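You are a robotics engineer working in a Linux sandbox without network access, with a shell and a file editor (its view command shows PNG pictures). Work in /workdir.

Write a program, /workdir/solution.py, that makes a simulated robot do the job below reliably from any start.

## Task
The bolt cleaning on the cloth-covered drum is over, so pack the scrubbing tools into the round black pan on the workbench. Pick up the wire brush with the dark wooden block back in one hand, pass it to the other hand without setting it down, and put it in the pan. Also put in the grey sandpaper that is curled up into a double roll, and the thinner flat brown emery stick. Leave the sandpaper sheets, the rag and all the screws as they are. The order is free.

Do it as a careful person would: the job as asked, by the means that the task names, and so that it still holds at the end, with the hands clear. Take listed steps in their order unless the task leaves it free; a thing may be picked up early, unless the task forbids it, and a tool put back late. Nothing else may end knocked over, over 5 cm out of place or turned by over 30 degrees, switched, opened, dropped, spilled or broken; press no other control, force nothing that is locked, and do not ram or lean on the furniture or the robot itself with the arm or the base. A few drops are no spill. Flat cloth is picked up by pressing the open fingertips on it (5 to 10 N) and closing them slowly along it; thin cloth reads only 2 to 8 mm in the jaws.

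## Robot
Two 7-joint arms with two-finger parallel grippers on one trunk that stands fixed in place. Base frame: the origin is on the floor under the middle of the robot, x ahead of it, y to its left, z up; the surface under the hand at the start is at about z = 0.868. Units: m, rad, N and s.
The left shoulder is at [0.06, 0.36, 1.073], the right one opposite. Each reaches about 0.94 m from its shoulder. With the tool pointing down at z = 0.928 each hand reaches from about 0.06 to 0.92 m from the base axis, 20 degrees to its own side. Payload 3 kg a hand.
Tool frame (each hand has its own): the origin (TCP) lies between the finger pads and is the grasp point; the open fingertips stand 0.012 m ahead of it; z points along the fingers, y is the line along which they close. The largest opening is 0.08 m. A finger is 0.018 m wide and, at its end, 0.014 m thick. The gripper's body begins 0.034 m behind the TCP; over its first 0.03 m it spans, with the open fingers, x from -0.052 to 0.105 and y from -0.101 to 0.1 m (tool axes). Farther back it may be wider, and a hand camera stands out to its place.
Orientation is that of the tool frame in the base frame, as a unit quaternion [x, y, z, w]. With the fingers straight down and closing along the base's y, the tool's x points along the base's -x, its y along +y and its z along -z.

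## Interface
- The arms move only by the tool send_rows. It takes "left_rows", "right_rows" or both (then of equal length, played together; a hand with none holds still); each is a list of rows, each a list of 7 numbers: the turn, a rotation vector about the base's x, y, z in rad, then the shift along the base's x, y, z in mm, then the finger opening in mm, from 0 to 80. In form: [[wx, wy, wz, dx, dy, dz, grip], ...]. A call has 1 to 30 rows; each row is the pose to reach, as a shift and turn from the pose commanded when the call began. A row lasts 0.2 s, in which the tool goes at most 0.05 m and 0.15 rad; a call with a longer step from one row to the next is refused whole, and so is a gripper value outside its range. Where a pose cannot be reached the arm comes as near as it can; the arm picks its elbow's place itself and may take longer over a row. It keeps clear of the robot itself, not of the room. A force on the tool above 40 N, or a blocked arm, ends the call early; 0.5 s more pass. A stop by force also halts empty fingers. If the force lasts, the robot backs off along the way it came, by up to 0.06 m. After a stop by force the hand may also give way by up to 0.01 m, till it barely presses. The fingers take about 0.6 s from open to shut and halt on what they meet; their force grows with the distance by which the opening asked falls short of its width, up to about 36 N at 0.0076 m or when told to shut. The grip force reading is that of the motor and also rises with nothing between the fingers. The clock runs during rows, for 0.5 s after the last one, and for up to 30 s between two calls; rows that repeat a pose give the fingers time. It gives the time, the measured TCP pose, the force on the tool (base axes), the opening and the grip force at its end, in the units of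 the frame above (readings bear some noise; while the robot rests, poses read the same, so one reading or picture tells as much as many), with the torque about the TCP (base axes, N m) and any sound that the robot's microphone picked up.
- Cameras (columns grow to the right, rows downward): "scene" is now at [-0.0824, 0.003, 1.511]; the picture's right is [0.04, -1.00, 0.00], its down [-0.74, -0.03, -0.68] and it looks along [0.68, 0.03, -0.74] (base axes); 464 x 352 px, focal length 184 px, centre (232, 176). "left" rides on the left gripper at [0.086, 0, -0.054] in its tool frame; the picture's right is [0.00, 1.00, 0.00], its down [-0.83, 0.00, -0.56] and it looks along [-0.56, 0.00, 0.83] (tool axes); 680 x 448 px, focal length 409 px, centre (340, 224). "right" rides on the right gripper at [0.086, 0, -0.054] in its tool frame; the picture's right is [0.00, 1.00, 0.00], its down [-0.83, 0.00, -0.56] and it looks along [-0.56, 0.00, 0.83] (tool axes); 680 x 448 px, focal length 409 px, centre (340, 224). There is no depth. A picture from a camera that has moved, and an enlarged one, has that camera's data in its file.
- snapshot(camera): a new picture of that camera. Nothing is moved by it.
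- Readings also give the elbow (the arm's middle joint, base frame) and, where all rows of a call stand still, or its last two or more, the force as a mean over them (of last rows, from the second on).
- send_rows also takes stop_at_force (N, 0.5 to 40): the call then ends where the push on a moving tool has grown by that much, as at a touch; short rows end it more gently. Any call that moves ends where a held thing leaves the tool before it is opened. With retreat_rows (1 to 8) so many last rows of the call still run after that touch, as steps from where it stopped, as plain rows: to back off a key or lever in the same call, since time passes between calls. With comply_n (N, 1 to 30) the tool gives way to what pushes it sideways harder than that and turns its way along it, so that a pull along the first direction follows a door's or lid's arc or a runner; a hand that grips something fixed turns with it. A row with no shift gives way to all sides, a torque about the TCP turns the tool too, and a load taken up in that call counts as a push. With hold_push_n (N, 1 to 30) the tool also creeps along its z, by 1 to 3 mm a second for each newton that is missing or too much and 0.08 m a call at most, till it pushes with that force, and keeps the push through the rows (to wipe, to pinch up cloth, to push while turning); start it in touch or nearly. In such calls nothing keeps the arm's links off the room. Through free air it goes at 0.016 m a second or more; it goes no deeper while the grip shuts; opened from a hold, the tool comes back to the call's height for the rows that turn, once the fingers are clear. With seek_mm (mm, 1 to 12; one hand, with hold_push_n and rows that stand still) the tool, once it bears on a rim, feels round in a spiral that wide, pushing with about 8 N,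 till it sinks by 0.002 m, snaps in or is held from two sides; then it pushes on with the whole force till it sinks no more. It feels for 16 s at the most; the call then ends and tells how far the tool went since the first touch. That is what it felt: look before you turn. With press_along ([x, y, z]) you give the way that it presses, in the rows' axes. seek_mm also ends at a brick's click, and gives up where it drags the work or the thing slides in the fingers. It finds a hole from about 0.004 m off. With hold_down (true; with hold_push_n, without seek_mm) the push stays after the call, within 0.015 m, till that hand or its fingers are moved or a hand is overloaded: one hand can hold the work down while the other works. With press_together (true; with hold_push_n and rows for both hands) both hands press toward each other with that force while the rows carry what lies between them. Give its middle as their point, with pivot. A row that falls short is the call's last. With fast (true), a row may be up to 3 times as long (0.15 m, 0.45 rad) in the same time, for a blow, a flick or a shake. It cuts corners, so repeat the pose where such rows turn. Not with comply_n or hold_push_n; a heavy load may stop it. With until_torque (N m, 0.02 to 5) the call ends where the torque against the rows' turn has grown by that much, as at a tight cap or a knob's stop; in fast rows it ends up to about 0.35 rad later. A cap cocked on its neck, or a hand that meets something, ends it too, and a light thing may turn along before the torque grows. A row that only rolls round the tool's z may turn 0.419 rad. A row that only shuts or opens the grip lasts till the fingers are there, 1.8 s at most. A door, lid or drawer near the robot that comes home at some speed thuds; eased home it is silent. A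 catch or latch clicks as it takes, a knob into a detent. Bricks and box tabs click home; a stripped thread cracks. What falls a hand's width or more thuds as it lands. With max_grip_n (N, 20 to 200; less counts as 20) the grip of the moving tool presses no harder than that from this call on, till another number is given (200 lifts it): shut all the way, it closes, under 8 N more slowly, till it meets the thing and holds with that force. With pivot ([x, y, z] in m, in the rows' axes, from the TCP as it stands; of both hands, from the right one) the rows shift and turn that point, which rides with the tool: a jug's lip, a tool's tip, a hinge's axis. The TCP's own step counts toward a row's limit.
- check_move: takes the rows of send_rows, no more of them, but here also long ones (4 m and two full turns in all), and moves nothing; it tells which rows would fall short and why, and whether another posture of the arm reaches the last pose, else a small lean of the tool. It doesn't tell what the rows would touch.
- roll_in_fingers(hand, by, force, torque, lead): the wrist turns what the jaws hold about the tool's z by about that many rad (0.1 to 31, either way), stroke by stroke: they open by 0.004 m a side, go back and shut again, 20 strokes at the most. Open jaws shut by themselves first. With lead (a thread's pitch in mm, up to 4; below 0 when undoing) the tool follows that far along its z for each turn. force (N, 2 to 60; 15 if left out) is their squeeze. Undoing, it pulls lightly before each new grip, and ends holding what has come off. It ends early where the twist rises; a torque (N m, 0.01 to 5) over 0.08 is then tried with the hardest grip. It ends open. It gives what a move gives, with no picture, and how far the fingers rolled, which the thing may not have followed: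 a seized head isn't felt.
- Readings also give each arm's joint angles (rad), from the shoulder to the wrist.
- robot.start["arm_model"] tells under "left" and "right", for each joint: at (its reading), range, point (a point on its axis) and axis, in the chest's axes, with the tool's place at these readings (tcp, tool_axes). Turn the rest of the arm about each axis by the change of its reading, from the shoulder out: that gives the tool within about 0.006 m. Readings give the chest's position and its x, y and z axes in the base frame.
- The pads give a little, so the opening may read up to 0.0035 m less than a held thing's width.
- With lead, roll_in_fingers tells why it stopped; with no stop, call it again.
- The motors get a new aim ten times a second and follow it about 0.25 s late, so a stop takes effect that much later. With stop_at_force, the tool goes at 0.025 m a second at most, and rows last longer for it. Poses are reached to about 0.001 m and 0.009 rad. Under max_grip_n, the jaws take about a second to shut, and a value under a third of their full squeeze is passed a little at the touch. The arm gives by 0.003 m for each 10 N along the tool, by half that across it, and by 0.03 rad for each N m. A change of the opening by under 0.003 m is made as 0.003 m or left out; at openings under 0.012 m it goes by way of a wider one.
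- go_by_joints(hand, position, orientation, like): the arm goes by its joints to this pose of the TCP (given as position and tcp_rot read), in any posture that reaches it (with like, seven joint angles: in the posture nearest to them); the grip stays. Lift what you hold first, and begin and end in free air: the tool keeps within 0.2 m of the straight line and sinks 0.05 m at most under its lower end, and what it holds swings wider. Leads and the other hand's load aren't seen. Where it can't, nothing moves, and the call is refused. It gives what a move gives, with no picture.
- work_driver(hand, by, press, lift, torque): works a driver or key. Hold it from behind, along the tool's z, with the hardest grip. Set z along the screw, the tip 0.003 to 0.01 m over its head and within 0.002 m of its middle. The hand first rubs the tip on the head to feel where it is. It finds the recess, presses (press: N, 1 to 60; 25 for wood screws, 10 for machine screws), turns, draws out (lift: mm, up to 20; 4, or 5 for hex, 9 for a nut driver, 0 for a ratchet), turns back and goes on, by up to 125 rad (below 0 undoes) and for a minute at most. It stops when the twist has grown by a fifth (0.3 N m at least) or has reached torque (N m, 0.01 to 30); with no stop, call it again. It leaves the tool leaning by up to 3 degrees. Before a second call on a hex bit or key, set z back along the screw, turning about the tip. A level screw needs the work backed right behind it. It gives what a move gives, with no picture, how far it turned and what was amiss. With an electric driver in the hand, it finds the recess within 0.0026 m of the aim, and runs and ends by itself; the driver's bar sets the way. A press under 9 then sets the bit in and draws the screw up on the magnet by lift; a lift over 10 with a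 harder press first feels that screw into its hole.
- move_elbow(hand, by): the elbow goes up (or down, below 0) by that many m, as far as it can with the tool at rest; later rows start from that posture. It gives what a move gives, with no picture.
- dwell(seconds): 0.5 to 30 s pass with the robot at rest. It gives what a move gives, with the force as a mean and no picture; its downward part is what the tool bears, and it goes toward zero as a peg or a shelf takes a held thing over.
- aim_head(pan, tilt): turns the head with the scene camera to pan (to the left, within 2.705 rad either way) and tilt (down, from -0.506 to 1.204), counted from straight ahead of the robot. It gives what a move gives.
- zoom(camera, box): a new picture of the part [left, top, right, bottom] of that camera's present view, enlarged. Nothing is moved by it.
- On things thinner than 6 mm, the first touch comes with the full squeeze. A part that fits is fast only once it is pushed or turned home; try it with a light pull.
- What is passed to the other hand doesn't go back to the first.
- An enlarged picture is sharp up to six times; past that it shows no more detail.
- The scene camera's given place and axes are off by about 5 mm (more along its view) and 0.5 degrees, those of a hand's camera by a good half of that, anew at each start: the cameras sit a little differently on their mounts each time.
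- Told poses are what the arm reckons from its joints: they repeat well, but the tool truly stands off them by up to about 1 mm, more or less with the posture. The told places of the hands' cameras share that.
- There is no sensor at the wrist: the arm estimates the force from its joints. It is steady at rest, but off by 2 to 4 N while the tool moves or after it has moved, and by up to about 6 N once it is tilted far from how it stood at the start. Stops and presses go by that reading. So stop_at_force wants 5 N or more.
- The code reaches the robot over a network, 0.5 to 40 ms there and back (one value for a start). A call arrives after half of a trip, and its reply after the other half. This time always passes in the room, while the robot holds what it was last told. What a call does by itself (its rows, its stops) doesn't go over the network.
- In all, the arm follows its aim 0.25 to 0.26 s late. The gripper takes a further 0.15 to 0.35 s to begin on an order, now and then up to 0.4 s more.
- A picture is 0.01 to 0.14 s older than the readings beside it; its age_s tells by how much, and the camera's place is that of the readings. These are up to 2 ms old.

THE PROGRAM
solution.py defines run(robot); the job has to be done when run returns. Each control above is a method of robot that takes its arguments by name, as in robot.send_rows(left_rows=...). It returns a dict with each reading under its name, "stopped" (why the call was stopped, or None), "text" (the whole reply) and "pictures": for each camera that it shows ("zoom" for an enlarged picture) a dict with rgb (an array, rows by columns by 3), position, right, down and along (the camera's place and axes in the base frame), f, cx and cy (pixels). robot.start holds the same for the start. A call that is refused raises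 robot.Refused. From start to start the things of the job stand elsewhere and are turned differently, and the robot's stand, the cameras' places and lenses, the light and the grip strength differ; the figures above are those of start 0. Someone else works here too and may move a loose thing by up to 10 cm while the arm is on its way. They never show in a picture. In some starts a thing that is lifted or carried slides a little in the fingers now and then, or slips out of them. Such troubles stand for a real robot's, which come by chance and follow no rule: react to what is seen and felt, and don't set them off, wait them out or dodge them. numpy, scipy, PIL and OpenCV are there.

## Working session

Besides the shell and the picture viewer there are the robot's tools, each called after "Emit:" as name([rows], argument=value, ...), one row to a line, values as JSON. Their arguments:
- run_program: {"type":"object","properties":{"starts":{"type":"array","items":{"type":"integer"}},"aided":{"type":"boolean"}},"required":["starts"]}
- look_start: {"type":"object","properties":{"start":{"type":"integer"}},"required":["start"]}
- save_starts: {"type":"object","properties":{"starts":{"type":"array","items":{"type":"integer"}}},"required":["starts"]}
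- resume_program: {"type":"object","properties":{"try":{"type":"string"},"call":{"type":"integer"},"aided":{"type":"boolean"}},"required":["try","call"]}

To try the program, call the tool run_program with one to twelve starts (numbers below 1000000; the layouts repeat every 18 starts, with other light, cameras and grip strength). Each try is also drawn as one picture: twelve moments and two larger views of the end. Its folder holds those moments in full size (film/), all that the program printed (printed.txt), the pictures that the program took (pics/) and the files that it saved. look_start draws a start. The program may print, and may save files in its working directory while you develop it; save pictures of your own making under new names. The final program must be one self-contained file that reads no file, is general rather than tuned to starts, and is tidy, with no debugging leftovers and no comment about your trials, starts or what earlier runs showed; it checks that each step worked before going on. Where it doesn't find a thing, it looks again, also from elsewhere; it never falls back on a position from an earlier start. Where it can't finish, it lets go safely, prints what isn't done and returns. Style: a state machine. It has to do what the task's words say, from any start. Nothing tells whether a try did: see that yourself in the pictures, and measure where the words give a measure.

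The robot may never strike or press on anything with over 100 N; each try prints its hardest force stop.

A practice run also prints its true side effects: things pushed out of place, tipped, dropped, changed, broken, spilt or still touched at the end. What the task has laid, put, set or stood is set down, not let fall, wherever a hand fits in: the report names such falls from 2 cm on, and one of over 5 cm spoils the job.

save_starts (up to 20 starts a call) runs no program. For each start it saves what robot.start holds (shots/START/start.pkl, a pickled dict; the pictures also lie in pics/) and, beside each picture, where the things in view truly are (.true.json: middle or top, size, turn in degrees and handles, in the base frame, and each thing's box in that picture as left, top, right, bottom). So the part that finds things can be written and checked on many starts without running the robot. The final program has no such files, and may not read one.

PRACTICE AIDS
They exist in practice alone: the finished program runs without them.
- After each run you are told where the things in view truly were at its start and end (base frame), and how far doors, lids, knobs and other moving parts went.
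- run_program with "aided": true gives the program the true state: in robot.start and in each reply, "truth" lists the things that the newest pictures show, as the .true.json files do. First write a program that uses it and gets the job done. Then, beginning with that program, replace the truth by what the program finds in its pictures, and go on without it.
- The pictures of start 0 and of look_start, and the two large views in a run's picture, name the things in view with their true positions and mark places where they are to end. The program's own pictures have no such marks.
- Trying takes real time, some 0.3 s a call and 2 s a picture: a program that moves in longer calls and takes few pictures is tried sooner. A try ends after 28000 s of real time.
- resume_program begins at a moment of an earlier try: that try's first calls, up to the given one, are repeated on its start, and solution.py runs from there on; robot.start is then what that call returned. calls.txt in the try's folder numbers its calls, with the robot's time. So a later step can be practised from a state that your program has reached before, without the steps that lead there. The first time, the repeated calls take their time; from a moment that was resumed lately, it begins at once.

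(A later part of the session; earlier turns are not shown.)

```bash
cd /workdir && cat dev/p5_job.py
```

```text
# ---------------------------------------------------------------- the job

TROUBLES_PER_HOLD = 3
TROUBLES_PER_THING = 10
TROUBLES_IN_ALL = 50
MAX_CORRECTIONS = 5
GRASPS_BEFORE_NUDGE = 2
HOVER_HEIGHT = 0.06
PARKING_X, PARKING_Z = 0.68, BENCH_Z + 0.29
CLOTH_FOLLOWS = 0.4
SEARCH_PLACES = lattice([0.35, 0.55, 0.75, 0.95], [-0.12, -0.42, 0.18], [0])[:, :2]
DRAWS_TOWARDS_ROBOT = {STICK: (0.025, 0.055, -0.03, 0.0), ROLL: (0.0, 0.03, -0.03)}
HIGHEST_RELEASE = {STICK: 0.016, ROLL: 0.016, BRUSH: 0.028}


class State(Enum):
    SURVEY = auto()
    CHOOSE = auto()
    NUDGE = auto()
    APPROACH = auto()
    GRASP = auto()
    LIFT = auto()
    SHOW = auto()
    PASS = auto()
    CARRY = auto()
    FIND_PAN = auto()
    SET_DOWN = auto()
    INSPECT = auto()
    RECOVER = auto()
    PUT_BACK = auto()
    FINISH = auto()
    END = auto()


@dataclass
class Trip:
    """What is known about one thing's way from where it was grasped to the pan."""
    origin: Spot
    meeting: Meeting = None
    placing: Placing = None
    pan_seen: bool = False
    troubles: int = 0


def tool_yaw(hand, pose):
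    return swing_and_yaw(hand, pose)[1]


class Job:
    """The state machine. Each state's method returns the next state or raises Trouble."""

    def __init__(self, robot):
        self.robot = robot
        self.arms = Arms(robot)
        self.eyes = Eyes(robot, self.arms)
        self.scene = Scene()
        self.view = None
        self.kind = None
        self.grasp = None
        self.trip = None
        self.receiver = None
        self.crossing = None
        self.last_places = {}
        self.failed_grasps = {kind: [] for kind in KINDS}
        self.packed = set()
        self.unconfirmed = set()
        self.troubles = Counter()

    def run(self):
        state = State.SURVEY
        while state is not State.END and sum(self.troubles.values()) < TROUBLES_IN_ALL:
            state = self.step(state)
        self.report()

    def step(self, state):
        handlers = {
            State.SURVEY: self.survey, State.CHOOSE: self.choose, State.NUDGE: self.nudge,
            State.APPROACH: self.approach, State.GRASP: self.take, State.LIFT: self.lift,
            State.SHOW: self.show, State.PASS: self.pass_over, State.CARRY: self.carry,
            State.FIND_PAN: self.find_pan, State.SET_DOWN: self.set_down, State.INSPECT: self.inspect,
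            State.RECOVER: self.recover, State.PUT_BACK: self.put_back, State.FINISH: self.finish,
        }
        try:
            return handlers[state]()
        except (Trouble, self.robot.Refused) as trouble:
            print(f"{state.name.lower()}: {trouble}")
            self.troubles[self.kind] += 1
            if self.arms.holds:
                self.trip.troubles += 1
            if state is State.GRASP or state is State.APPROACH and isinstance(trouble, OutOfReach):
                self.failed_grasps[self.kind].append(self.grasp)
            return State.RECOVER

    # ---- what the states share

    @property
    def hold(self):
        return next(iter(self.arms.holds.values()))

    def must_pass(self, kind):
        return kind is BRUSH and self.receiver is None

    def is_done(self, kind):
        """A thing that fell into the pan is still to be taken up and set down."""
        return kind in self.packed and self.scene.in_pan(kind)

    def given_up(self, kind):
        return self.troubles[kind] >= TROUBLES_PER_THING

    def park(self, hand):
        """Take a hand just past the outermost thing on its side; farther out the room may not be free."""
        outermost = max((SIDE[hand] * xy[1] for xy in self.last_places.values()), default=0)
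        position = np.array([PARKING_X, SIDE[hand] * np.clip(outermost + 0.28, 0.38, 0.56), PARKING_Z])
        if np.linalg.norm(self.arms.aim[hand][:3, 3] - position) > 0.07:
            self.arms.go_upright(hand, position)

    def go(self, hand, *poses, tolerance=0.008):
        """Move one hand over the things, the other one out of its way first."""
        self.park(OTHER[hand])
        self.arms.move({hand: self.arms.route_over(hand, *poses)}, tolerance=tolerance)

    def look(self, hand, picture=None):
        """Update the scene from the hand's camera; returns what was seen."""
        self.view = self.eyes.view(hand, picture)
        found = self.eyes.find(self.view, {kind: self.scene.spots.get(kind) for kind in (PAN, self.kind)})
        self.scene.update(found)
        self.last_places.update({kind: spot.xy for kind, spot in found.items()})
        self.unconfirmed -= set(found)
        return set(found)

    def look_at(self, xy, distance, hand=None, yaw=None):
        """Look down on xy with the given hand, the one that holds something or else the nearer one."""
        nearer_first = sorted(HANDS, key=lambda side: np.linalg.norm(xy - SHOULDER[side][:2]))
        for hand in [hand] if hand else list(self.arms.holds) or nearer_first:
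            wanted_yaw = tool_yaw(hand, self.arms.aim[hand]) if yaw is None else yaw
            pose = plan_view(hand, np.array([*xy, CLOTH_Z]), distance, wanted_yaw)
            if pose is not None:
                if hand in self.arms.holds:
                    pose = carrying_pose(self.hold, pose)
                else:
                    self.arms.opening[hand] = MAX_OPENING
                self.go(hand, pose, tolerance=ANYWHERE_NEAR)
                return self.look(hand)
        return set()

    def search(self, kind):
        """Look around, outward from its last place or from among the other things; tells whether it was seen."""
        places = SEARCH_PLACES
        if self.last_places:
            last = self.last_places.get(kind, np.mean(list(self.last_places.values()), axis=0))
            ring = last + 0.13 * heading(np.radians([180, 0, -90, 90]))
            places = (last, *ring, *sorted(places, key=lambda xy: np.linalg.norm(xy - last)))
        return self.follow_glimpse(kind) or any(kind in self.look_at(xy, 0.36) or self.follow_glimpse(kind)
                                                for xy in places)

    def follow_glimpse(self, kind):
        """Look straight at a doubtful sighting in the last view; tells whether the thing is there."""
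        return kind in self.eyes.glimpses and kind in self.look_at(self.eyes.glimpses[kind], 0.32)

    def locate(self, kind):
        """Tells whether the thing's place is known, after a search if need be."""
        if self.given_up(kind):
            return False
        if kind in self.scene.spots or self.search(kind):
            return True
        self.troubles[kind] += TROUBLES_PER_THING // 2
        return False

    def expect(self, kind, seen):
        if kind not in seen:
            del self.scene.spots[kind]
            raise Trouble(f"the {kind.name} is not where it was seen")

    def hands_for(self, kind):
        """Once passed, the brush does not go back to the first hand."""
        return [self.receiver] if kind is BRUSH and self.receiver else HANDS

    def grasp_for(self, kind, litter=None):
        return plan_grasp(self.scene.spots[kind], self.scene, self.hands_for(kind), self.must_pass(kind), litter,
                          self.failed_grasps[kind])

    def nudge_for(self, kind):
        return plan_nudge(self.scene.spots[kind], self.scene, self.hands_for(kind))

    def let_go(self, hold):
        """Open the fingers just clear of the thing, note where it should now lie, and rise."""
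        pose = self.arms.pose(hold.hand) @ hold.pose
        self.arms.release(hold.hand, self.arms.gap(hold.hand) + 0.014)
        self.scene.update({hold.kind: spot_of(hold.kind, pose, bristles=hold.bristles)})
        self.last_places[hold.kind] = pose[:2, 3]
        self.unconfirmed.add(hold.kind)
        self.arms.withdraw(hold.hand)

    # ---- the states

    def survey(self):
        for hand in HANDS:
            self.look(hand, self.robot.start["pictures"][hand])
        for kind in (PAN, *KINDS):
            self.locate(kind)
        return State.CHOOSE

    def choose(self):
        """Pick the next thing, and free it first if it lies where no hand can take it."""
        for hand in filter(self.arms.is_wound, HANDS):
            self.park(hand)
        if not self.locate(PAN):
            return State.FINISH
        if self.crossing is None and BRUSH in self.scene.spots:
            self.crossing = plan_crossing(self.scene)
        for kind in KINDS:
            if not self.is_done(kind) and self.locate(kind):
                self.kind, self.grasp = kind, self.grasp_for(kind)
                stuck = self.grasp is None or len(self.failed_grasps[kind]) >= GRASPS_BEFORE_NUDGE
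                if stuck and self.nudge_for(kind) is not None:
                    return State.NUDGE
                if self.grasp is not None:
                    return State.APPROACH
        return State.FINISH

    def nudge(self):
        """Push the thing away from the pan's wall, and look where it has gone."""
        kind = self.kind
        self.troubles[kind] += 1
        self.failed_grasps[kind].clear()
        self.expect(kind, self.look_at(self.scene.spots[kind].xy, 0.28))
        nudge = self.nudge_for(kind)
        if nudge is not None:
            hand = nudge.hand
            self.arms.set_opening(hand, nudge.opening)
            self.go(hand, raised(nudge.pose, HOVER_HEIGHT))
            if not self.arms.feel(hand, nudge.pose, force=6, stride=SLOW):
                self.arms.feel(hand, shifted(nudge.pose, nudge.shift), force=8, stride=SLOW)
                self.arms.move({hand: [shifted(self.arms.aim[hand], -NUDGE_RUN_UP * unit(nudge.shift))]})
            self.look_at(self.scene.spots[kind].xy + nudge.shift, 0.28, hand)
        return State.CHOOSE

    def approach(self):
        """Come down to the thing in stages, until two looks in a row agree on its place."""
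        kind, hand = self.kind, self.grasp.hold.hand
        self.expect(kind, self.look_at(self.scene.spots[kind].xy, 0.26, hand, tool_yaw(hand, self.grasp.pose)))
        for _ in range(MAX_CORRECTIONS):
            before, grasp = self.scene.spots[kind], self.grasp_for(kind, clutter(self.view))
            if grasp is None:
                raise Trouble(f"there is no room to grasp the {kind.name}")
            self.grasp, hand = grasp, grasp.hold.hand
            self.arms.opening[hand] = grasp.opening
            self.go(hand, raised(grasp.pose, HOVER_HEIGHT))
            self.expect(kind, self.look(hand))
            now = self.scene.spots[kind]
            if now.is_near(before, 0.008, 0.1):
                now = replace(before, xy=now.xy, yaw=before.yaw + wrap(now.yaw - before.yaw, np.pi))
                self.grasp = replace(grasp, pose=now.pose @ np.linalg.inv(before.pose) @ grasp.pose)
                return State.GRASP
        raise Trouble(f"the {kind.name} does not stay in place")

    def take(self):
        """Sink round the thing and shut the fingers. If they are stopped early, it may lie on something."""
        kind, grasp, hand = self.kind, self.grasp, self.grasp.hold.hand
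        if self.arms.feel(hand, raised(grasp.pose, grasp.headroom + 0.005), force=8, stride=SLOW):
            self.arms.move({hand: [raised(self.arms.aim[hand], 0.002)]})
        else:
            self.arms.feel(hand, raised(grasp.pose, grasp.headroom), force=8)
            if grasp.headroom > 0.001:
                self.arms.set_opening(hand, narrow_opening(kind), max_grip_n=kind.squeeze)
                self.arms.feel(hand, grasp.pose, force=8, stride=CREEP / 2)
        if not self.arms.shut(hand, kind):
            raise Trouble(f"the fingers missed the {kind.name}")
        self.arms.holds[hand] = grasp.hold
        self.trip = Trip(self.scene.spots.pop(kind))
        self.packed.discard(kind)
        self.failed_grasps[kind].clear()
        return State.LIFT

    def lift(self):
        hold = self.hold
        if hold.kind is not BRUSH and lies_on_cloth(self.view, self.trip.origin):
            self.free_from_cloth(hold, self.view)
        else:
            self.arms.move({hold.hand: [raised(self.arms.aim[hold.hand], 0.03)]}, stride=2 * SLOW)
        self.arms.withdraw(hold.hand)
        return State.SHOW if hold.kind is BRUSH else State.CARRY

    def free_from_cloth(self, hold, view_before):
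        """Grit catches in the cloth, so a rod is drawn lengthwise until it comes up alone."""
        origin, pose = self.trip.origin, self.arms.aim[hold.hand]
        view_before.hide(transform(origin.pose, held_solids(hold)[0]), margin=10)
        towards_robot = heading(origin.yaw) * -np.sign(heading(origin.yaw) @ origin.xy)
        for draw in DRAWS_TOWARDS_ROBOT[hold.kind]:
            drawn = raised(shifted(pose, draw * towards_robot), 0.012)
            if draw == 0 or is_clear(hold, drawn, self.scene):
                low = at_height(self.arms.aim[hold.hand], min(self.arms.aim[hold.hand][2, 3], pose[2, 3] + 0.004))
                self.arms.move({hold.hand: [low, drawn]}, stride=SLOW)
                self.arms.move({hold.hand: [raised(drawn, 0.035)]}, stride=2 * SLOW)
                if cloth_change(view_before, self.eyes.view(hold.hand), origin.xy) < CLOTH_FOLLOWS:
                    return
                print(f"lift: the cloth moved with the {hold.kind.name}")

    def show(self):
        """Show the brush to the other hand's camera, to see how it lies in the fingers."""
        hold, trip, watcher = self.hold, self.trip, OTHER[self.hold.hand]
        if trip.meeting is None:
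            holds = [hold, plan_receiving(hold, self.scene, {})[0] or hold] if self.must_pass(BRUSH) else [hold]
            wanted_xy = trip.origin.xy if self.crossing is None else self.crossing
            trip.meeting = plan_meeting(holds, wanted_xy, self.scene.pan)
        if trip.meeting is None:
            raise Trouble("the hands cannot meet")
        self.arms.opening[watcher] = MAX_OPENING
        self.arms.move({hold.hand: [trip.meeting.showing(hold)], watcher: [trip.meeting.watching(watcher)]},
                       tolerance=0.03)
        self.arms.holds[hold.hand] = self.eyes.measure_brush(hold)
        if self.must_pass(BRUSH):
            return State.PASS
        return State.FIND_PAN if trip.troubles else State.CARRY

    def pass_over(self):
        """The other hand takes the brush from the opposite side, and the first one lets go."""
        given, meeting = self.hold, self.trip.meeting
        giver, receiver = given.hand, OTHER[given.hand]
        taken = plan_receiving(given, self.scene, {})[0]
        if taken is None:
            raise Trouble("the other hand finds no hold on the brush")
        pose = meeting.passing(taken)
        self.arms.move({giver: [meeting.passing(given)], receiver: [backed_off(pose, 0.10)]})
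        self.arms.move({receiver: [backed_off(pose, 0.05)]})
        if self.arms.feel(receiver, pose, force=8, stride=SLOW):
            raise Trouble("the receiving hand met something")
        if not self.arms.take_over(taken):
            raise Trouble("the receiving hand missed the brush")
        self.receiver = receiver
        self.arms.move({giver: [backed_off(self.arms.aim[giver], 0.07), meeting.watching(giver)]}, tolerance=0.03)
        return State.SHOW

    def carry(self):
        """Bring the thing, low over drum and bench, above its place, and see that the pan is under it."""
        hold, trip = self.hold, self.trip
        trip.placing = self.place_in_pan()
        above = carrying_pose(hold, trip.placing.pose)
        self.go(hold.hand, *self.turning_place(hold, above), above, tolerance=0.015)
        view = self.eyes.view(hold.hand)
        if pan_offset(view, self.scene.pan) > (0.016 if trip.pan_seen else 0.008):
            if trip.pan_seen:
                raise Trouble("the pan is not under the hand")
            return State.FIND_PAN
        if hold.kind is not BRUSH:
            self.arms.holds[hold.hand] = self.eyes.measure_rod(hold, view)
            if self.hold is not hold:
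                trip.placing = self.place_in_pan()
        return State.SET_DOWN

    def place_in_pan(self):
        placing = plan_placing(self.hold, self.scene, self.arms.aim[self.hold.hand])
        if not np.isfinite(placing.cost):
            raise Trouble(f"there is no place in reach for the {self.kind.name}")
        return placing

    def turning_place(self, hold, above):
        """A waypoint over the crossing, if it is on the way and in reach: there the thing is already
        turned as it is to lie, and from there it passes over the bench rather than the floor."""
        xy = self.arms.aim[hold.hand][:2, 3]
        if self.crossing is None or np.linalg.norm(xy - self.scene.pan) < np.linalg.norm(xy - self.crossing):
            return []
        poses = (shifted(above, self.crossing - [back, 0] - (above @ hold.pose)[:2, 3]) for back in (0, 0.03, 0.06))
        return [pose for pose in poses if strain(hold.hand, pose) < 2][:1]

    def find_pan(self):
        """Look at the pan and what is in it from higher up."""
        if PAN not in self.look_at(self.scene.pan, 0.30) and not self.search(PAN):
            del self.scene.spots[PAN]
            return State.PUT_BACK
        self.trip.pan_seen = True
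        return State.CARRY

    def set_down(self):
        hold, placing = self.hold, self.trip.placing
        above = carrying_pose(hold, placing.pose)
        self.arms.move({hold.hand: [above, raised(above, -0.015)]}, tolerance=0.015)
        if not self.arms.feel(hold.hand, raised(placing.pose, 0.008), force=6, stride=SLOW):
            last_height = -placing.floor_gap - 0.004 if hold.kind is BRUSH else 0.001
            self.arms.feel(hold.hand, raised(placing.pose, last_height))
        height = self.arms.pose(hold.hand)[2, 3] - placing.pose[2, 3] + placing.floor_gap
        if height > max(HIGHEST_RELEASE[hold.kind], placing.floor_gap + 0.004):
            raise Trouble(f"the {hold.kind.name} was stopped {height:.3f} m above the pan's floor")
        self.packed.add(hold.kind)
        self.let_go(hold)
        return State.INSPECT

    def inspect(self):
        """See that the thing lies in the pan, from another side too if need be."""
        hand = min(HANDS, key=lambda side: np.linalg.norm(self.arms.aim[side][:2, 3] - self.scene.pan))
        yaw = tool_yaw(hand, self.arms.aim[hand])
        if not any(self.kind in self.look_at(self.scene.pan, distance, hand, yaw + turn)
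                   for distance, turn in ((0.28, 0), (0.34, np.pi / 2))):
            self.search(self.kind)
        return State.CHOOSE

    def recover(self):
        """Free the hands from whatever they met and go on with what is still held."""
        for hand, hold in list(self.arms.holds.items()):
            if not self.arms.grips(hand, hold.kind):
                del self.arms.holds[hand]
                self.last_places[hold.kind] = self.arms.pose(hand)[:2, 3]
        for hand in HANDS:
            if hand not in self.arms.holds and self.arms.opening[hand] == 0:
                self.arms.set_opening(hand, max(self.kind.width, self.arms.gap(hand)) + 0.014)
        for hand in sorted(HANDS, key=lambda side: side in self.arms.holds):
            self.arms.withdraw(hand)
            self.arms.raise_elbow(hand)
        if not self.arms.holds:
            return State.CHOOSE
        if self.trip.troubles >= TROUBLES_PER_HOLD or PAN not in self.scene.spots:
            return State.PUT_BACK
        return State.SHOW if self.kind is BRUSH else State.FIND_PAN

    def put_back(self):
        """Set the held thing down where it was taken from or, if that keeps failing, right below."""
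        hold = self.hold
        turns = make_pose([0, 0, 0], turn_about("z", [0, np.pi]))
        poses = self.trip.origin.pose @ turns @ np.linalg.inv(hold.pose)
        pose = poses[np.argmin(strain(hold.hand, poses))]
        if self.trip.troubles < TROUBLES_PER_HOLD + 2:
            self.go(hold.hand, carrying_pose(hold, pose), tolerance=ANYWHERE_NEAR)
        self.arms.feel(hold.hand, at_height(self.arms.aim[hold.hand], pose[2, 3]), force=8, stride=SLOW)
        self.let_go(hold)
        return State.CHOOSE

    def finish(self):
        for hand in HANDS:
            self.park(hand)
        return State.END

    def report(self):
        for kind in KINDS:
            if not self.scene.in_pan(kind):
                print(f"Not done: the {kind.name} is not in the pan.")
            elif kind not in self.packed:
                print(f"Not done: the {kind.name} fell into the pan and could not be taken up and set down.")
            elif kind in self.unconfirmed:
                print(f"Not confirmed: the {kind.name} was set down in the pan but not seen there.")
            else:
                print(f"The {kind.name} is in the pan.")
        if self.receiver is None:
            print("Not done: the wire brush was not passed to the other hand.")


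def run(robot):
    Job(robot).run()
```

```bash
cd /workdir && cat dev/p3_plan.py
```

```text
# ---------------------------------------------------------------- planning

TRAVEL_Z = BENCH_Z + 0.115
LANE_HALF_WIDTH = 0.034
TIP_CLEARANCE = 0.0038
LEAST_TIP_CLEARANCE = 0.0014
BRUSH_GRIP_DEPTH = 0.011
UPTURNED_GRIP_DEPTH = 0.0145
PASS_Z = BENCH_Z + 0.195
PASS_SPACING = 0.028
NUDGE_RUN_UP = 0.004
EASY_REACH = 0.77


@dataclass(frozen=True, eq=False)
class Hold:
    """A thing in a hand; pose is the thing's in the tool frame, with its z towards the palm."""
    kind: Kind
    hand: str
    pose: np.ndarray
    bristles: Bristles

    @property
    def pitch(self):
        return np.arctan2(self.pose[0, 2], -self.pose[2, 2])

    @property
    def along(self):
        """Where the fingers are along the thing's own x."""
        return np.linalg.inv(self.pose)[0, 3]

    @property
    def sign(self):
        """1 if the thing's own x points to the camera's side, else -1."""
        return np.sign(self.pose[0, 0])


@dataclass(frozen=True, eq=False)
class Grasp:
    """The open fingers of a leaning hand stop by headroom above pose, and sink on once they are narrowed."""
    pose: np.ndarray
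    opening: float
    headroom: float
    hold: Hold
    cost: float


@dataclass(frozen=True, eq=False)
class Placing:
    """The tool's pose where the thing, or the hand before it, meets the pan."""
    pose: np.ndarray
    floor_gap: float
    cost: float


@dataclass(frozen=True, eq=False)
class Nudge:
    """A level push with the fingertips, by shift from the tool's pose."""
    hand: str
    pose: np.ndarray
    opening: float
    shift: np.ndarray
    cost: float


class Scene:
    """Where the pan and the things at rest were last seen."""

    def __init__(self):
        self.spots = {}

    @property
    def pan(self):
        return self.spots[PAN].xy

    def in_pan(self, kind):
        return (kind in self.spots and PAN in self.spots and self.spots[kind].base < PAN_RIM_Z
                and np.linalg.norm(self.spots[kind].xy - self.pan) < PAN_FLOOR_RADIUS)

    def contents(self):
        return [self.spots[kind] for kind in KINDS if self.in_pan(kind)]

    def update(self, found):
        """Take in new spots; what lies in the pan has moved with it."""
        for spot in self.contents() if PAN in found else ():
            self.spots[spot.kind] = replace(spot, xy=spot.xy + found[PAN].xy - self.pan)
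        self.spots.update(found)
        for spot in self.contents():
            self.spots[spot.kind] = replace(spot, base=PAN_FLOOR_Z)

    def heights(self, points, margin, without=None):
        """The top of whatever is known to be under the points, each thing grown by margin."""
        radius = np.linalg.norm(points[..., :2] - self.pan, axis=-1)
        top = np.interp(radius + margin, [PAN_FLOOR_RADIUS, PAN_RIM_RADIUS - 0.002],
                        [PAN_FLOOR_Z, PAN_RIM_Z])
        top[radius - margin > PAN_RIM_RADIUS] = BENCH_Z
        for spot in self.spots.values():
            if spot.kind not in (PAN, without):
                x, y = np.moveaxis(spot.local(points), -1, 0)
                for x0, x1, y0, y1 in footprint(spot.kind, spot.bristles):
                    over = (x > x0 - margin) & (x < x1 + margin) & (y > y0 - margin) & (y < y1 + margin)
                    top[over] = np.maximum(top[over], spot.base + spot.kind.height)
        return top

    def clearance(self, points, margin, without=None):
        """How far the nearest of each set of points stays above whatever is under it."""
        return (points[..., 2] - self.heights(points, margin, without)).min(axis=-1)

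    def beyond_wall(self, points, kind):
        """For each set of points, whether the pan's wall stands between one of them and the thing."""
        inside = np.linalg.norm(points[..., :2] - self.pan, axis=-1) < PAN_RIM_RADIUS
        return ((inside != self.in_pan(kind)) & (points[..., 2] < PAN_RIM_Z)).any(axis=-1)

    def lane_yaw(self):
        """The direction in which the things are to lie in the pan."""
        for spot in self.contents():
            return spot.yaw
        nearest = min(HANDS, key=lambda hand: np.linalg.norm(self.pan - SHOULDER[hand][:2]))
        return azimuth(nearest, self.pan)


def underside(hold):
    """Points on the held thing's lower face, in the tool frame."""
    faces = [lattice(np.linspace(x0, x1, 7), [y0, (y0 + y1) / 2, y1], [-hold.kind.height / 2])
             for x0, x1, y0, y1 in footprint(hold.kind, hold.bristles)]
    return transform(hold.pose, np.vstack(faces))


def carrying_pose(hold, pose):
    """The pose, raised as far as it takes for the hand and the held thing to pass over the pan's rim."""
    lacking = PAN_RIM_Z + 0.02 - lowest(transform(pose, underside(hold)))
    return raised(pose, max(lacking, TRAVEL_Z - pose[2, 3], 0))


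def is_clear(hold, pose, scene):
    points = np.vstack([BODY_POINTS, on_fingers(FINGER_POINTS, hold.kind.width), underside(hold)])
    return scene.clearance(transform(pose, points), 0.003) > 0


def release_opening(kind):
    return kind.width + 0.010


def narrow_opening(kind):
    return kind.width + 0.007


def turning_cost(hand, starts, ends):
    return np.abs(posture(hand, starts)[1] - posture(hand, ends)[1]) / 1.5


def plan_placing(hold, scene, start=None):
    """The pose that lays the held thing lowest in the pan, clear of the brush's lane.
    Without the pose from which the tool is to start, it is only a quick estimate.

    The hand is as wide as the pan, so it leans sideways, one end inside and one over the rim."""
    brush, quick = hold.kind is BRUSH, start is None
    if brush:
        across, rolls = np.arange(-0.021, 0.022, 0.007 if quick else 0.003), [0]
    else:
        across, rolls = np.arange(-0.06, 0.061, 0.012 if quick else 0.004), [-22, -16, -11, 0, 11, 16, 22]
    turns = [0, 180] if quick else [0, 180, -8, 8, 172, 188, *range(30, 180, 30), *range(210, 360, 30)]
    turn, v, slope, roll = combinations(np.radians(turns), across, np.radians([0, -7, 7]), np.radians(rolls))
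    lane = scene.lane_yaw()
    rotation = tool_rotation(lane + turn, hold.pitch + slope, roll)
    middle = rotation @ hold.pose[:3, 3]
    xy = scene.pan + v[:, None] * heading(lane + turn + np.pi / 2) - middle[:, :2]
    poses = make_pose(np.column_stack([xy, np.zeros(len(xy))]), rotation)

    def touch_height(points, margin):
        return -scene.clearance(points, margin, without=hold.kind)

    thing = transform(poses, underside(hold))
    fingers = transform(poses, on_fingers(FINGER_POINTS, release_opening(hold.kind)))
    body = transform(poses, BODY_POINTS)
    thing_z = touch_height(thing, 0.001)
    z = np.max([thing_z, touch_height(fingers, 0.003), touch_height(body, 0.005) + 0.003,
                CLUTTER_Z - 0.01 - lowest(body)], axis=0)
    floor_gap = z + lowest(thing) - PAN_FLOOR_Z
    fall = z + middle[:, 2] - PAN_FLOOR_Z - hold.kind.height / 2
    poses = raised(poses, z)

    cost = (fall / 0.004 + (z - thing_z) / 0.004 + excess(fall, 0.012, 0.003)
            + (touch_height(thing, 0.005) - thing_z) / 0.02 + (roll / 0.3) ** 2 + (slope / 0.2) ** 2
            + strain(hold.hand, at_height(poses, TRAVEL_Z)))
    if not brush and not scene.in_pan(BRUSH):
        offset = dot(thing[..., :2] - scene.pan, heading(lane + np.pi / 2))
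        clear = np.maximum(offset.min(axis=-1), -offset.max(axis=-1))
        cost += np.maximum(LANE_HALF_WIDTH + 0.006 - clear, 0) / 0.003
    if not quick:
        cost += turning_cost(hold.hand, start, poses)
    cost[fall > 0.04] = np.inf
    best = np.argmin(cost)
    return Placing(poses[best], floor_gap[best], cost[best])


def hold_of(kind, hand, sign, along, pitch, bristles):
    """The hold that results from shutting the fingers at a place along a thing's x."""
    rotation = tool_rotation(np.pi * (sign > 0), pitch)
    if kind is BRUSH:
        z = kind.height / 2 - (UPTURNED_GRIP_DEPTH if bristles is Bristles.UP else BRUSH_GRIP_DEPTH)
    else:
        clearance = max(TIP_CLEARANCE - 0.0045 * np.sin(pitch), LEAST_TIP_CLEARANCE)
        z = clearance - kind.height / 2 - (FINGERTIP_POINTS @ rotation[2]).min()
    return Hold(kind, hand, np.linalg.inv(make_pose([along, 0, z], rotation)), bristles)


def possible_holds(kind, hand, bristles, signs=(-1, 1)):
    """Holds that keep the fingers on the thing's full width, each with a cost."""
    if kind is not BRUSH:
        places, pitches = [-0.041, -0.03, -0.015, 0, 0.015, 0.03, 0.041], [0, 4, 8, 15, 22, 30, 38]
    elif bristles.side:
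        places, pitches = [-0.06, -0.045, -0.03, -0.016, 0, 0.014], [-13, -7, 0, 8, 15, 22, 30]
    else:
        places, pitches = [-0.05, -0.034, -0.017, 0, 0.017, 0.034], [-13, -7, 0, 8, 15, 22, 30]
    return [(hold_of(kind, hand, sign, along, pitch, bristles), (along / 0.03) ** 2 + (pitch / 0.35) ** 2)
            for sign, along, pitch in zip(*combinations(signs, places, np.radians(pitches)))]


def plan_receiving(given, scene, cache):
    """The other hand's hold on the brush, from the opposite side, and its cost."""
    hand, options = OTHER[given.hand], [(None, np.inf)]
    for hold, cost in possible_holds(BRUSH, hand, Bristles(-given.bristles), signs=[given.sign]):
        if abs(hold.along - given.along) >= PASS_SPACING and hold.pitch >= -1e-6:
            options.append((hold, cost + rough_placing(hold, scene, cache).cost))
    return min(options, key=lambda option: option[1])


def rough_placing(hold, scene, cache):
    key = (hold.hand, hold.bristles.side, hold.sign * hold.bristles.side,
           round(hold.sign * hold.along, 4), round(hold.pitch, 3))
    if key not in cache:
        cache[key] = plan_placing(hold, scene)
    return cache[key]


def evasions(kind, in_pan):
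    """Rows of a skew, a lean and a shift towards the raised side, by which the hand can clear
    a tall neighbour or reach farther. The shutting fingers then bring the thing into line."""
    if kind is BRUSH:
        return lattice(np.radians([0, -14, 14]), np.radians([0, -10, 10]), [0])
    if in_pan:
        return lattice(np.radians([0, -15, 15, -30, 30, -42, 42]), np.radians([-6, 6, -9, 9]),
                       np.arange(0, 0.026, 0.005))
    return np.vstack([lattice(np.radians([0, -12, 12, -25, 25, -40, 40, -52, 52]), np.radians([0, -4, 4]), [0]),
                      lattice(np.radians([0, -12, 12]), np.radians([-8, 8]), np.arange(0.002, 0.024, 0.005))])


def grasp_options(spot, hand, scene, litter, failed):
    """Grasps that are in reach and clear of the other things, the cheapest first."""
    kind = spot.kind
    holds, hold_costs = zip(*possible_holds(kind, hand, spot.bristles))
    rows = evasions(kind, scene.in_pan(kind))
    index, row = combinations(np.arange(len(holds)), np.arange(len(rows)))
    skew, lean, shift = rows[row].T
    poses = (spot.pose @ make_pose(np.outer(shift * np.sign(lean), [0, 1, 0]), turn_about("x", lean))
             @ np.linalg.inv([hold.pose for hold in holds])[index])
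    poses[:, :3, :3] = turn_about("z", skew) @ poses[:, :3, :3]
    spare = 0.0228 if kind is BRUSH else np.where(shift > 0, 0.010, 0.016)
    openings = (kind.width + 2 * shift) / np.cos(skew) + FINGER_WIDTH * np.abs(np.tan(skew)) + spare

    def lacking_height(opening, clearance):
        return np.maximum(spot.base + clearance - lowest(transform(poses, on_fingers(FINGERTIP_POINTS, opening))), 0)

    poses = raised(poses, lacking_height(narrow_opening(kind), 0.0005))
    headroom = lacking_height(openings, LEAST_TIP_CLEARANCE)
    fingers = transform(raised(poses, headroom), on_fingers(FINGER_POINTS, openings))
    body = transform(poses, BODY_POINTS)
    cost = (np.array(hold_costs)[index] + (skew / 0.2) ** 2 + (lean / 0.08) ** 2 + shift / 0.005
            + strain(hand, at_height(poses, TRAVEL_Z)) + excess(-lowest(body), -CLUTTER_Z - 0.008, 0.008)
            + np.clip(0.004 - scene.clearance(body, 0.008, kind), 0, 0.004) / 0.001
            + 3 * (scene.clearance(fingers, 0.006, kind) < -0.001))
    if kind is BRUSH:
        cost += 6 * ((skew != 0) | (lean != 0))
    elif kind is STICK:
        cost += np.maximum((poses[:, :2, 3] - spot.xy) @ unit(spot.xy), 0) / 0.015
    if litter is not None and kind is not BRUSH:
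        cost += 12 * litter(transform(poses, on_fingers(FINGERTIP_POINTS, openings)))
    for grasp in failed:
        unlike = np.sum(((poses - grasp.pose)[:, :3] / [0.7, 0.7, 0.7, 0.02]) ** 2, axis=1)
        cost += 5 / (1 + unlike[:, 3]) + 5 * (grasp.hold.hand == hand) / (1 + unlike.sum(axis=1))
    blocked = ((scene.clearance(body, 0.003, kind) < (-0.002 if scene.in_pan(kind) else 0.002))
               | (scene.clearance(fingers, 0.001, kind) < -0.001) | scene.beyond_wall(fingers, kind))
    cost[blocked | (openings > MAX_OPENING) | (lowest(body) < spot.base + kind.height + 0.001)] = np.inf
    return (Grasp(poses[i], openings[i], headroom[i], holds[index[i]], cost[i]) for i in np.argsort(cost)
            if np.isfinite(cost[i]))


def plan_grasp(spot, scene, hands, to_pass, litter=None, failed=()):
    """The cheapest grasp from which the thing can go on into the pan, or None.

    It shuns what litter reports under the fingertips, and grasps like those that failed."""
    best, cache = None, {}
    for hand in hands:
        for grasp in grasp_options(spot, hand, scene, litter, failed):
            if best is not None and grasp.cost > best.cost:
                break
            if to_pass:
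                onward = plan_receiving(grasp.hold, scene, cache)[1]
            else:
                placing = rough_placing(grasp.hold, scene, cache)
                onward = placing.cost + turning_cost(hand, grasp.pose, placing.pose)
            if np.isfinite(onward) and (best is None or grasp.cost + onward < best.cost):
                best = replace(grasp, cost=grasp.cost + onward)
    return best


def awkwardness(spot, scene, hands):
    """How far a thing is from where a hand can take it: near the pan's middle, or well outside and in easy reach."""
    x, y = np.abs(spot.local(scene.pan))
    if scene.in_pan(spot.kind):
        return abs(y - 0.014) + max(x - 0.03, 0)
    from_pan = np.hypot(x if spot.kind is BRUSH else x + spot.kind.length / 2, 0.6 * y)
    from_shoulder = min(np.linalg.norm(spot.xy - SHOULDER[hand][:2]) for hand in hands)
    return max(PAN_RIM_RADIUS + 0.06 - from_pan, 0) + max(from_shoulder - EASY_REACH, 0)


def plan_push(spot, scene, hand, behind, shift):
    """The best way for a hand to push a thing by shift, with the fingertips set down at behind."""
    way = unit(shift)
    turn, pitch, lean, opening = combinations(np.radians([0, 90, 180, 270]), np.radians([-36, -20, 0, 8, 20, 36]),
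                                              np.radians([0, -13, 13, -21, 21, -26, 26]), [0.002, MAX_OPENING])
    poses = make_pose([0, 0, 0], tool_rotation(np.arctan2(way[1], way[0]) + turn, pitch, lean))
    tips = transform(poses, on_fingers(FINGERTIP_POINTS, opening))
    low = tips[..., 2] < lowest(tips)[:, None] + 0.003
    middle = np.sum(tips[..., :2] * low[..., None], axis=1) / low.sum(axis=1)[:, None]
    lead = np.where(low, (tips[..., :2] - middle[:, None]) @ way, 0).max(axis=1)
    tip_z = spot.base + max(0.0025, spot.kind.height - 0.025)
    poses[:, :3, 3] = np.column_stack([behind - middle - np.outer(lead, way), tip_z - lowest(tips)])
    fingers = on_fingers(FINGER_POINTS, opening)
    room = scene.clearance(transform(poses, fingers), 0.001)
    for part in np.linspace(0, 1, 5):
        moved = shifted(poses, part * shift)
        room = np.min([room, scene.clearance(transform(moved, fingers), 0.002, spot.kind),
                       scene.clearance(transform(moved, BODY_POINTS), 0.004) - 0.002], axis=0)
    cost = (strain(hand, at_height(poses, TRAVEL_Z)) + (pitch / 0.4) ** 2 + (lean / 0.4) ** 2
            + excess(-lowest(transform(poses, BODY_POINTS)), -CLUTTER_Z, 0.01) + np.where(room < 0, np.inf, 0))
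    best = np.argmin(cost)
    return Nudge(hand, poses[best], opening[best], shift, cost[best])


def plan_nudge(spot, scene, hands):
    """The push that best frees a thing which lies where it cannot be taken, or None.

    The bench ends on the robot's side of the pan, so nothing is pushed on that way."""
    kind, inside, nudges = spot.kind, scene.in_pan(spot.kind), []
    if inside and kind is BRUSH:
        return None
    for quarter, length in zip(*combinations(range(4), np.arange(0.008, 0.1, 0.006))):
        way = heading(spot.yaw + quarter * np.pi / 2)
        after = replace(spot, xy=spot.xy + length * way)
        gain = awkwardness(spot, scene, hands) - awkwardness(after, scene, hands)
        axis = after.xy + np.outer(np.linspace(-0.5, 0.5, 7) * kind.length, heading(spot.yaw))
        radii = np.linalg.norm(axis - scene.pan, axis=-1)
        on_top = way[0] > -0.3 or after.xy[0] > scene.pan[0] - 0.05
        beside = radii.min() > PAN_FLOOR_RADIUS + kind.width - STICK.width
        fits = radii.max() < PAN_FLOOR_RADIUS if inside else beside and on_top
        if fits and gain > 0.005:
            behind = spot.xy - way * ((kind.width if quarter % 2 else kind.length) / 2 + NUDGE_RUN_UP)
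            if quarter % 2 == 0:
                behind += np.mean(footprint(kind, spot.bristles)[0][2:]) * heading(spot.yaw + np.pi / 2)
            for hand in hands:
                nudge = plan_push(spot, scene, hand, behind, way * (length + NUDGE_RUN_UP))
                nudges.append(replace(nudge, cost=nudge.cost + (length - 3 * gain) / 0.01))
    return min((nudge for nudge in nudges if np.isfinite(nudge.cost)), key=lambda nudge: nudge.cost, default=None)


def plan_crossing(scene):
    """Where things are to cross from the drum to the bench: on the far side of the brush's way to the pan,
    well clear of the corner in which the bench's edge meets the drum."""
    brush = scene.spots[BRUSH].xy
    way = scene.pan - brush
    across = unit(np.array([way[1], -way[0]]))
    return brush + 0.35 * way + 0.05 * across * np.sign(across @ brush)


@dataclass(frozen=True, eq=False)
class Meeting:
    """Where the brush is passed: the hands lie level and face each other, cameras towards the robot."""
    middle: np.ndarray
    yaw: np.ndarray

    def brush(self, hold, swing):
        rotation = (turn_about("z", self.yaw) @ turn_about("x", -SIDE[hold.hand] * swing)
                    @ turn_about("z", np.pi * (hold.sign > 0)))
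        return make_pose(self.middle, rotation)

    def passing(self, hold):
        return self.brush(hold, np.pi / 2) @ np.linalg.inv(hold.pose)

    def showing(self, hold):
        """The holder's pose that turns the brush's side towards the watching hand."""
        return self.brush(hold, 0) @ np.linalg.inv(hold.pose)

    def watching(self, hand):
        rotation = turn_about("z", self.yaw) @ turn_about("x", -SIDE[hand] * np.pi / 2) @ tool_rotation(0.0)
        return make_pose(self.middle, rotation) @ make_pose([0.05, 0, -0.19])


def plan_meeting(holds, wanted_xy, pan_xy):
    """The meeting nearest to wanted_xy that suits both arms, or None.
    The nearer to the robot it has to be, the farther it is from the pan, so that it stays over the drum."""
    dx, dy, yaw = combinations(np.arange(-0.3, 0.01, 0.02), np.arange(-0.2, 0.21, 0.025),
                               np.radians(np.arange(-30, 31, 10)))
    middles = np.column_stack([wanted_xy[0] + dx, wanted_xy[1] + dy, np.full(len(dx), PASS_Z)])
    meetings = Meeting(middles, yaw)
    slant = 0.35 * np.sign(pan_xy[1] - wanted_xy[1])
    cost = (dx / 0.06) ** 2 + ((dy - slant * dx) / 0.03) ** 2 + (yaw / 0.3) ** 2
    for hand in HANDS:
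        cost += strain(hand, meetings.watching(hand))
    for hold in holds:
        cost += strain(hold.hand, meetings.passing(hold)) + strain(hold.hand, meetings.showing(hold))
    best = np.argmin(cost)
    return Meeting(middles[best], yaw[best]) if np.isfinite(cost[best]) else None


def plan_view(hand, target, distance, yaw):
    """A pose whose camera looks down on target from about that distance and tool yaw, or None."""
    turn, pitch, scale = combinations(np.radians(np.arange(-180, 180, 15)),
                                      np.radians([30, 22, 14, 5, -5, -15]), [1, 0.85, 1.2])
    rotation = tool_rotation(yaw + turn, pitch)
    lean = CAMERA_LEAN - 0.08
    to_target = CAMERA_PLACE + (distance * scale)[:, None] * np.array([-np.sin(lean), 0, np.cos(lean)])
    poses = make_pose(target - np.einsum("nij,nj->ni", rotation, to_target), rotation)
    cost = strain(hand, poses) + (turn / 0.7) ** 2 + ((lean - pitch) / 0.25) ** 2 + ((scale - 1) / 0.15) ** 2
    cost[poses[:, 2, 3] < TRAVEL_Z] = np.inf
    best = np.argmin(cost)
    return poses[best] if np.isfinite(cost[best]) else None
```

```bash
cd /workdir && cat dev/p1_geo.py dev/hook_log.py; cat runs/037_start1016/printed.txt
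```

```text
# ---------------------------------------------------------------- geometry and the arms' build

HANDS = ("left", "right")
OTHER = {"left": "right", "right": "left"}
SIDE = {"left": 1, "right": -1}
SHOULDER = {hand: np.array([0.06, 0.36 * SIDE[hand], 1.073]) for hand in HANDS}
UPPER_ARM, FOREARM, WRIST_OFFSET, TOOL_LENGTH = 0.3266, 0.3928, 0.088, 0.207
TWIST_MIDDLE, TWIST_HALF_RANGE = -0.785, 2.862
MAX_OPENING = 0.08
FINGER_TIP, FINGER_WIDTH, FINGER_THICKNESS = 0.012, 0.018, 0.014
CAMERA_PLACE = np.array([0.086, 0.0, -0.054])
CAMERA_LEAN = np.radians(34)
UP = np.array([0.0, 0.0, 1.0])


def unit(vectors):
    return vectors / np.maximum(np.linalg.norm(vectors, axis=-1, keepdims=True), 1e-9)


def dot(a, b):
    return np.sum(a * b, axis=-1)


def wrap(angle, period=2 * np.pi):
    return (angle + period / 2) % period - period / 2


def heading(angle):
    return np.stack([np.cos(angle), np.sin(angle)], axis=-1)


def combinations(*ranges):
    """Every combination of the values, as one flat array for each range."""
    return [grid.ravel() for grid in np.meshgrid(*ranges, indexing="ij")]


def lattice(xs, ys, zs):
    return np.stack(combinations(xs, ys, zs), axis=-1).astype(float)


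def turn_about(axis, angle):
    turn = np.asarray(angle, float)[..., None] * np.eye(3)["xyz".index(axis)]
    return Rotation.from_rotvec(turn).as_matrix()


def make_pose(position, rotation=np.eye(3)):
    position = np.asarray(position, float)
    pose = np.zeros((*np.broadcast_shapes(position.shape[:-1], rotation.shape[:-2]), 4, 4))
    pose[..., :3, :3], pose[..., :3, 3], pose[..., 3, 3] = rotation, position, 1
    return pose


def tool_rotation(yaw, pitch=0.0, roll=0.0):
    """Fingers down; at yaw 0 the camera is on the robot's side, and pitch raises its side."""
    return turn_about("z", yaw) @ turn_about("y", np.pi + pitch) @ turn_about("x", roll)


def raised(pose, height):
    return make_pose(np.asarray(height)[..., None] * UP) @ pose


def shifted(pose, xy):
    return make_pose([*xy, 0]) @ pose


def at_height(pose, z):
    return raised(pose, z - pose[..., 2, 3])


def backed_off(pose, distance):
    return pose @ make_pose([0, 0, -distance])


def transform(pose, points):
    return points @ np.swapaxes(pose[..., :3, :3], -1, -2) + pose[..., None, :3, 3]


def difference(a, b):
    """The distance and the angle between two poses."""
    turn = Rotation.from_matrix(a[:3, :3] @ b[:3, :3].T)
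    return np.linalg.norm(a[:3, 3] - b[:3, 3]), turn.magnitude()


def azimuth(hand, xy):
    return np.arctan2(xy[1] - SHOULDER[hand][1], xy[0] - SHOULDER[hand][0])


def posture(hand, poses):
    """The shoulder-to-wrist distance and the last joint's angle of an elbow-up arm."""
    x, z = poses[..., :3, 0], poses[..., :3, 2]
    flange = poses[..., :3, 3] - TOOL_LENGTH * z - SHOULDER[hand]
    forearm = flange
    for _ in range(3):
        outward = unit(forearm - dot(forearm, z)[..., None] * z)
        wrist = flange - WRIST_OFFSET * outward
        stretch, line = np.linalg.norm(wrist, axis=-1), unit(wrist)
        cosine = (stretch ** 2 + FOREARM ** 2 - UPPER_ARM ** 2) / (2 * stretch * FOREARM)
        droop = 0.7 * np.arccos(np.clip(cosine, -1, 1))[..., None]
        forearm = line * np.cos(droop) - unit(UP - line[..., 2:] * line) * np.sin(droop)
    twist = -SIDE[hand] * np.arctan2(dot(np.cross(outward, -x), z), dot(outward, -x))
    return stretch, TWIST_MIDDLE + wrap(twist - TWIST_MIDDLE)


def elbow_swivel(hand, pose, elbow):
    """How far the elbow is swung from its highest place, about the line from shoulder to wrist."""
    line = unit(pose[:3, 3] - TOOL_LENGTH * pose[:3, 2] - SHOULDER[hand])
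    upper_arm = np.asarray(elbow) - SHOULDER[hand]
    return np.arccos(np.clip(unit(upper_arm - (upper_arm @ line) * line) @ unit(UP - line[2] * line), -1, 1))


def excess(value, limit, scale):
    return (np.maximum(value - limit, 0) / scale) ** 2


def strain(hand, poses):
    """A cost for poses near the arm's limits; infinite beyond them."""
    stretch, twist = posture(hand, poses)
    spare = TWIST_HALF_RANGE - np.abs(twist - TWIST_MIDDLE)
    cost = excess(stretch, 0.685, 0.015) + excess(-stretch, -0.36, 0.04) + excess(-spare, -0.5, 0.2)
    return np.where((stretch > 0.714) | (spare < 0.1), np.inf, cost)


FINGERTIP_POINTS = lattice([-FINGER_WIDTH / 2, FINGER_WIDTH / 2], [0, FINGER_THICKNESS], [FINGER_TIP])
FINGER_POINTS = np.vstack([FINGERTIP_POINTS, lattice([-0.010, 0.010], [0.026], [-0.024])])
BODY_POINTS = np.vstack([
    lattice([-0.018, 0, 0.018], np.linspace(-0.093, 0.093, 25), [-0.034]),
    lattice([-0.021, 0, 0.021], [-0.101, 0.101], [-0.044]),
    lattice([-0.052, -0.044, -0.036, -0.028], [-0.017, 0, 0.017], [-0.044]),
    lattice([0.082, 0.090, 0.098, 0.106], [-0.013, 0.013], [-0.049]),
    lattice(np.linspace(0.035, 0.075, 6), [0], [-0.068]),
])


def on_fingers(points, opening):
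    """Points of the shut finger at +y, on both fingers at an opening or at each of an array of them."""
    moved = points + np.asarray(opening)[..., None, None] * np.array([0, 0.5, 0])
    return np.concatenate([moved, moved * [1, -1, 1]], axis=-2)


def lowest(points):
    return points[..., 2].min(axis=-1)




# ================= development hooks
import pickle as _pk, builtins as _bi, json as _js, traceback as _tb
_LOG=open('log.txt','w')
def log(*a): _bi.print(*a,file=_LOG,flush=True)
def print(*a): log('PRINT',*a); _bi.print(*a)
NAMES={ROLL:'curled sandpaper roll',STICK:'rolled emery stick',BRUSH:'wire brush',PAN:'black drain pan'}
class Spy:
    def __init__(s,r):
        s.cloth=0.885; s.r=r; s.start=r.start; s.Refused=r.Refused; s.truth={}; s.n=0; s.calls=0; s.job=None; s.state=None; s.seen=set(); s.note(r.start)
    def note(s,rep):
        s.seen=set()
        for t in rep.get('truth',[]):
            if t['name']=='printed cover cloth':
                if abs(t['top_z']-getattr(s,'cloth',0.885))>0.003: log('   CLOTH top',t['top_z']); s.cloth=t['top_z']
            if t['name'] in NAMES.values():
                s.seen.add(t['name']); o=s.truth.get(t['name']); s.truth[t['name']]=t
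                held=[h for h in (s.job.arms.holds.values() if s.job else []) if NAMES[h.kind]==t['name']]
                if held and 'left_position' in rep:
                    h=held[-1]; P=make_pose(rep[h.hand+'_position'],Rotation.from_quat(rep[h.hand+'_tcp_rot']).as_matrix())
                    e=P[:3,:3].T@(np.array(t['centre'])-P[:3,3])-h.pose[:3,3]
                    T=P@h.pose; log('      inhand',h.hand,np.round(e*1000),'tilt',t['tilt'],'dyaw %.0f'%wrap(t['yaw']-np.degrees(np.arctan2(T[1,0],T[0,0])),180),'tall %.0f'%(1000*np.diff(t['foot_top_z'])[0]))
                elif not held and o and (np.linalg.norm(np.subtract(o['centre'],t['centre']))>0.003 or abs(wrap(o['yaw']-t['yaw'],360))>3):
                    log('   MOVED',t['name'],o['centre'],o['yaw'],'->',t['centre'],t['yaw'],'tilt',t['tilt'])
    def send_rows(s,**k):
        s.calls+=1; r=s.r.send_rows(**k)
        for h in HANDS:
            if h+'_rows' in k:
                log(f"  #{s.calls} t{r['time']:.1f} {h[0]} n{len(k[h+'_rows'])}",r[h+'_position'],'q',np.round(r[h+'_joint angles'],1).tolist(),'F',r[h+'_ft_force'],'gap',r[h+'_finger_gap'],r[h+'_grip_force'],('STOP '+r['stopped'][:150]) if r['stopped'] else '')
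        extra=[l for l in r['text'].split('\n') if not l.startswith(('left_','right_','time','chest','head pan','left joints','right joints','stopped'))]
        if extra: log('      TEXT',extra)
        s.note(r); return r
    def __getattr__(s,name):
        f=getattr(s.r,name)
        def g(**k):
            s.calls+=1; r=f(**k); s.note(r)
            if name in('move_elbow','go_by_joints'): log(f'  #{s.calls} t{r["time"]:.1f}',name,k['hand'],np.round(k.get('position',0),2),np.round(s.job.arms.reading[k['hand']+'_joint angles'],2).tolist(),'->',np.round(r[k['hand']+'_joint angles'],2).tolist(),r['stopped'],[l for l in r['text'].split('\n') if not l.startswith(('left','right','time','chest','head'))])
            if name=='snapshot': s.save(r,k)
            return r
        return g
    def save(s,r,k):
                pic=dict(r['pictures'][k['camera']]); s.n+=1; a=s.job.arms
                fn=f"v{s.n:02d}_{s.state.name}_{k['camera'][0]}"; cv2.imwrite(fn+'.png',pic.pop('rgb')[...,::-1]); log(f'  #{s.calls} PIC',fn)
                _pk.dump(dict(pic=pic,hand=k['camera'],truth={n:dict(t,fresh=n in s.seen) for n,t in s.truth.items()},all=r.get('truth'),reading={x:y for x,y in a.reading.items() if x not in('pictures','truth','arm_model','text')},
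                    holds={h:(o.kind.name,o.pose,int(o.bristles)) for h,o in a.holds.items()},kind=s.job.kind and s.job.kind.name),open(fn+'.pkl','wb'))
class DevJob(Job):
    def step(s,state):
        s.trace(state); return Job.step(s,state)
    def look(s,hand,picture=None):
        if picture: s.robot.save(s.robot.start,dict(camera=hand))
        r=Job.look(s,hand,picture)
        for k in r:
            p=s.scene.spots[k]; t=s.robot.truth.get(NAMES[k])
            log('    SEE',k.name,np.round(p.xy,4),'yaw %.0f b %d'%(np.degrees(p.yaw),p.bristles),('err %s'%np.round((p.xy-t['centre'][:2])*1000)) if t else '')
        return r
    def trace(s,state):
        s.robot.state=state; log('STATE',state.name,s.kind and s.kind.name)
        if state is State.GRASP:
            g=s.grasp; log('   grasp',g.hold.hand,np.round(g.pose[:3,3],4),'along %.0f pitch %.0f sign %d open %.0f cost %.1f lean %.0f head %.1f'%(g.hold.along*1000,np.degrees(g.hold.pitch),g.hold.sign,g.opening*1000,g.cost,np.degrees(np.arcsin(g.pose[2,1])),g.headroom*1000))
        if state is State.SET_DOWN:
            p=s.trip.placing; log('   placing',np.round(p.pose[:3,3],4),'roll %.0f gap %.0f cost %.1f'%(np.degrees(np.arcsin(p.pose[2,1])),p.floor_gap*1000,p.cost))
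def cloth_change(*a,_f=cloth_change):
    r=_f(*a); log('    GROUND %.2f'%r); return r
def lies_on_cloth(*a,_f=lies_on_cloth):
    r=_f(*a); log('    ONCLOTH',r); return r
def pan_offset(view,xy,_f=pan_offset):
    m=fit(view,PARTS[PAN],make_pose([*xy,PAN_RIM_Z]),(0.005,0.005,0)); log('    PANCHECK %.2f %.2f'%(m.score,m.share),np.round((m.pose[:2,3]-xy)*1000)); return _f(view,xy)
def plan_nudge(*a,_f=plan_nudge):
    r=_f(*a); log('    NUDGE',np.round(a[0].local(a[1].pan)*1000),r and (r.hand,np.round(r.shift*1000),r.opening,np.round(r.pose[:3,2],2))); return r
def is_believable(m,p,k,_f=is_believable):
    r=_f(m,p,k)
    if m.score>0.42 and m.share>0.15: log('      match',p.kind.name,np.round(p.xy,3),'b',int(p.bristles),'RIM' if p.base>0.9 else '','%.2f %.2f ->'%(m.score,m.share),r)
    return r
def _wrapm(name):
    f=getattr(Eyes,name)
    def g(s,h,*a):
        r=f(s,h,*a); D=np.linalg.inv(h.pose)@r.pose; log('    MEASURE',h.kind.name,'same' if r is h else '',np.round(D[:3,3]*1000),'%.0f'%np.degrees(np.arctan2(D[0,2],D[0,0]))); return r
    setattr(Eyes,name,g)
_wrapm('measure_brush'); _wrapm('measure_rod')
def run(robot):
    spy=Spy(robot); job=DevJob(spy); spy.job=job
    try: job.run()
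    except Exception: log(_tb.format_exc()); raise
    for n,t in spy.truth.items(): log('END',n,t['centre'],t['yaw'],t['tilt'],t['foot_top_z'])
show: the left hand fell short of its aim
show: the left hand fell short of its aim
show: the left hand fell short of its aim
show: the left hand fell short of its aim
show: the left hand fell short of its aim
show: the left hand fell short of its aim
show: the left hand fell short of its aim
show: the left hand fell short of its aim
show: the left hand fell short of its aim
show: the left hand fell short of its aim
show: the left hand fell short of its aim
show: the left hand fell short of its aim
The emery stick is in the pan.
The sandpaper roll is in the pan.
Not done: the wire brush is not in the pan.
Not done: the wire brush was not passed to the other hand.
```

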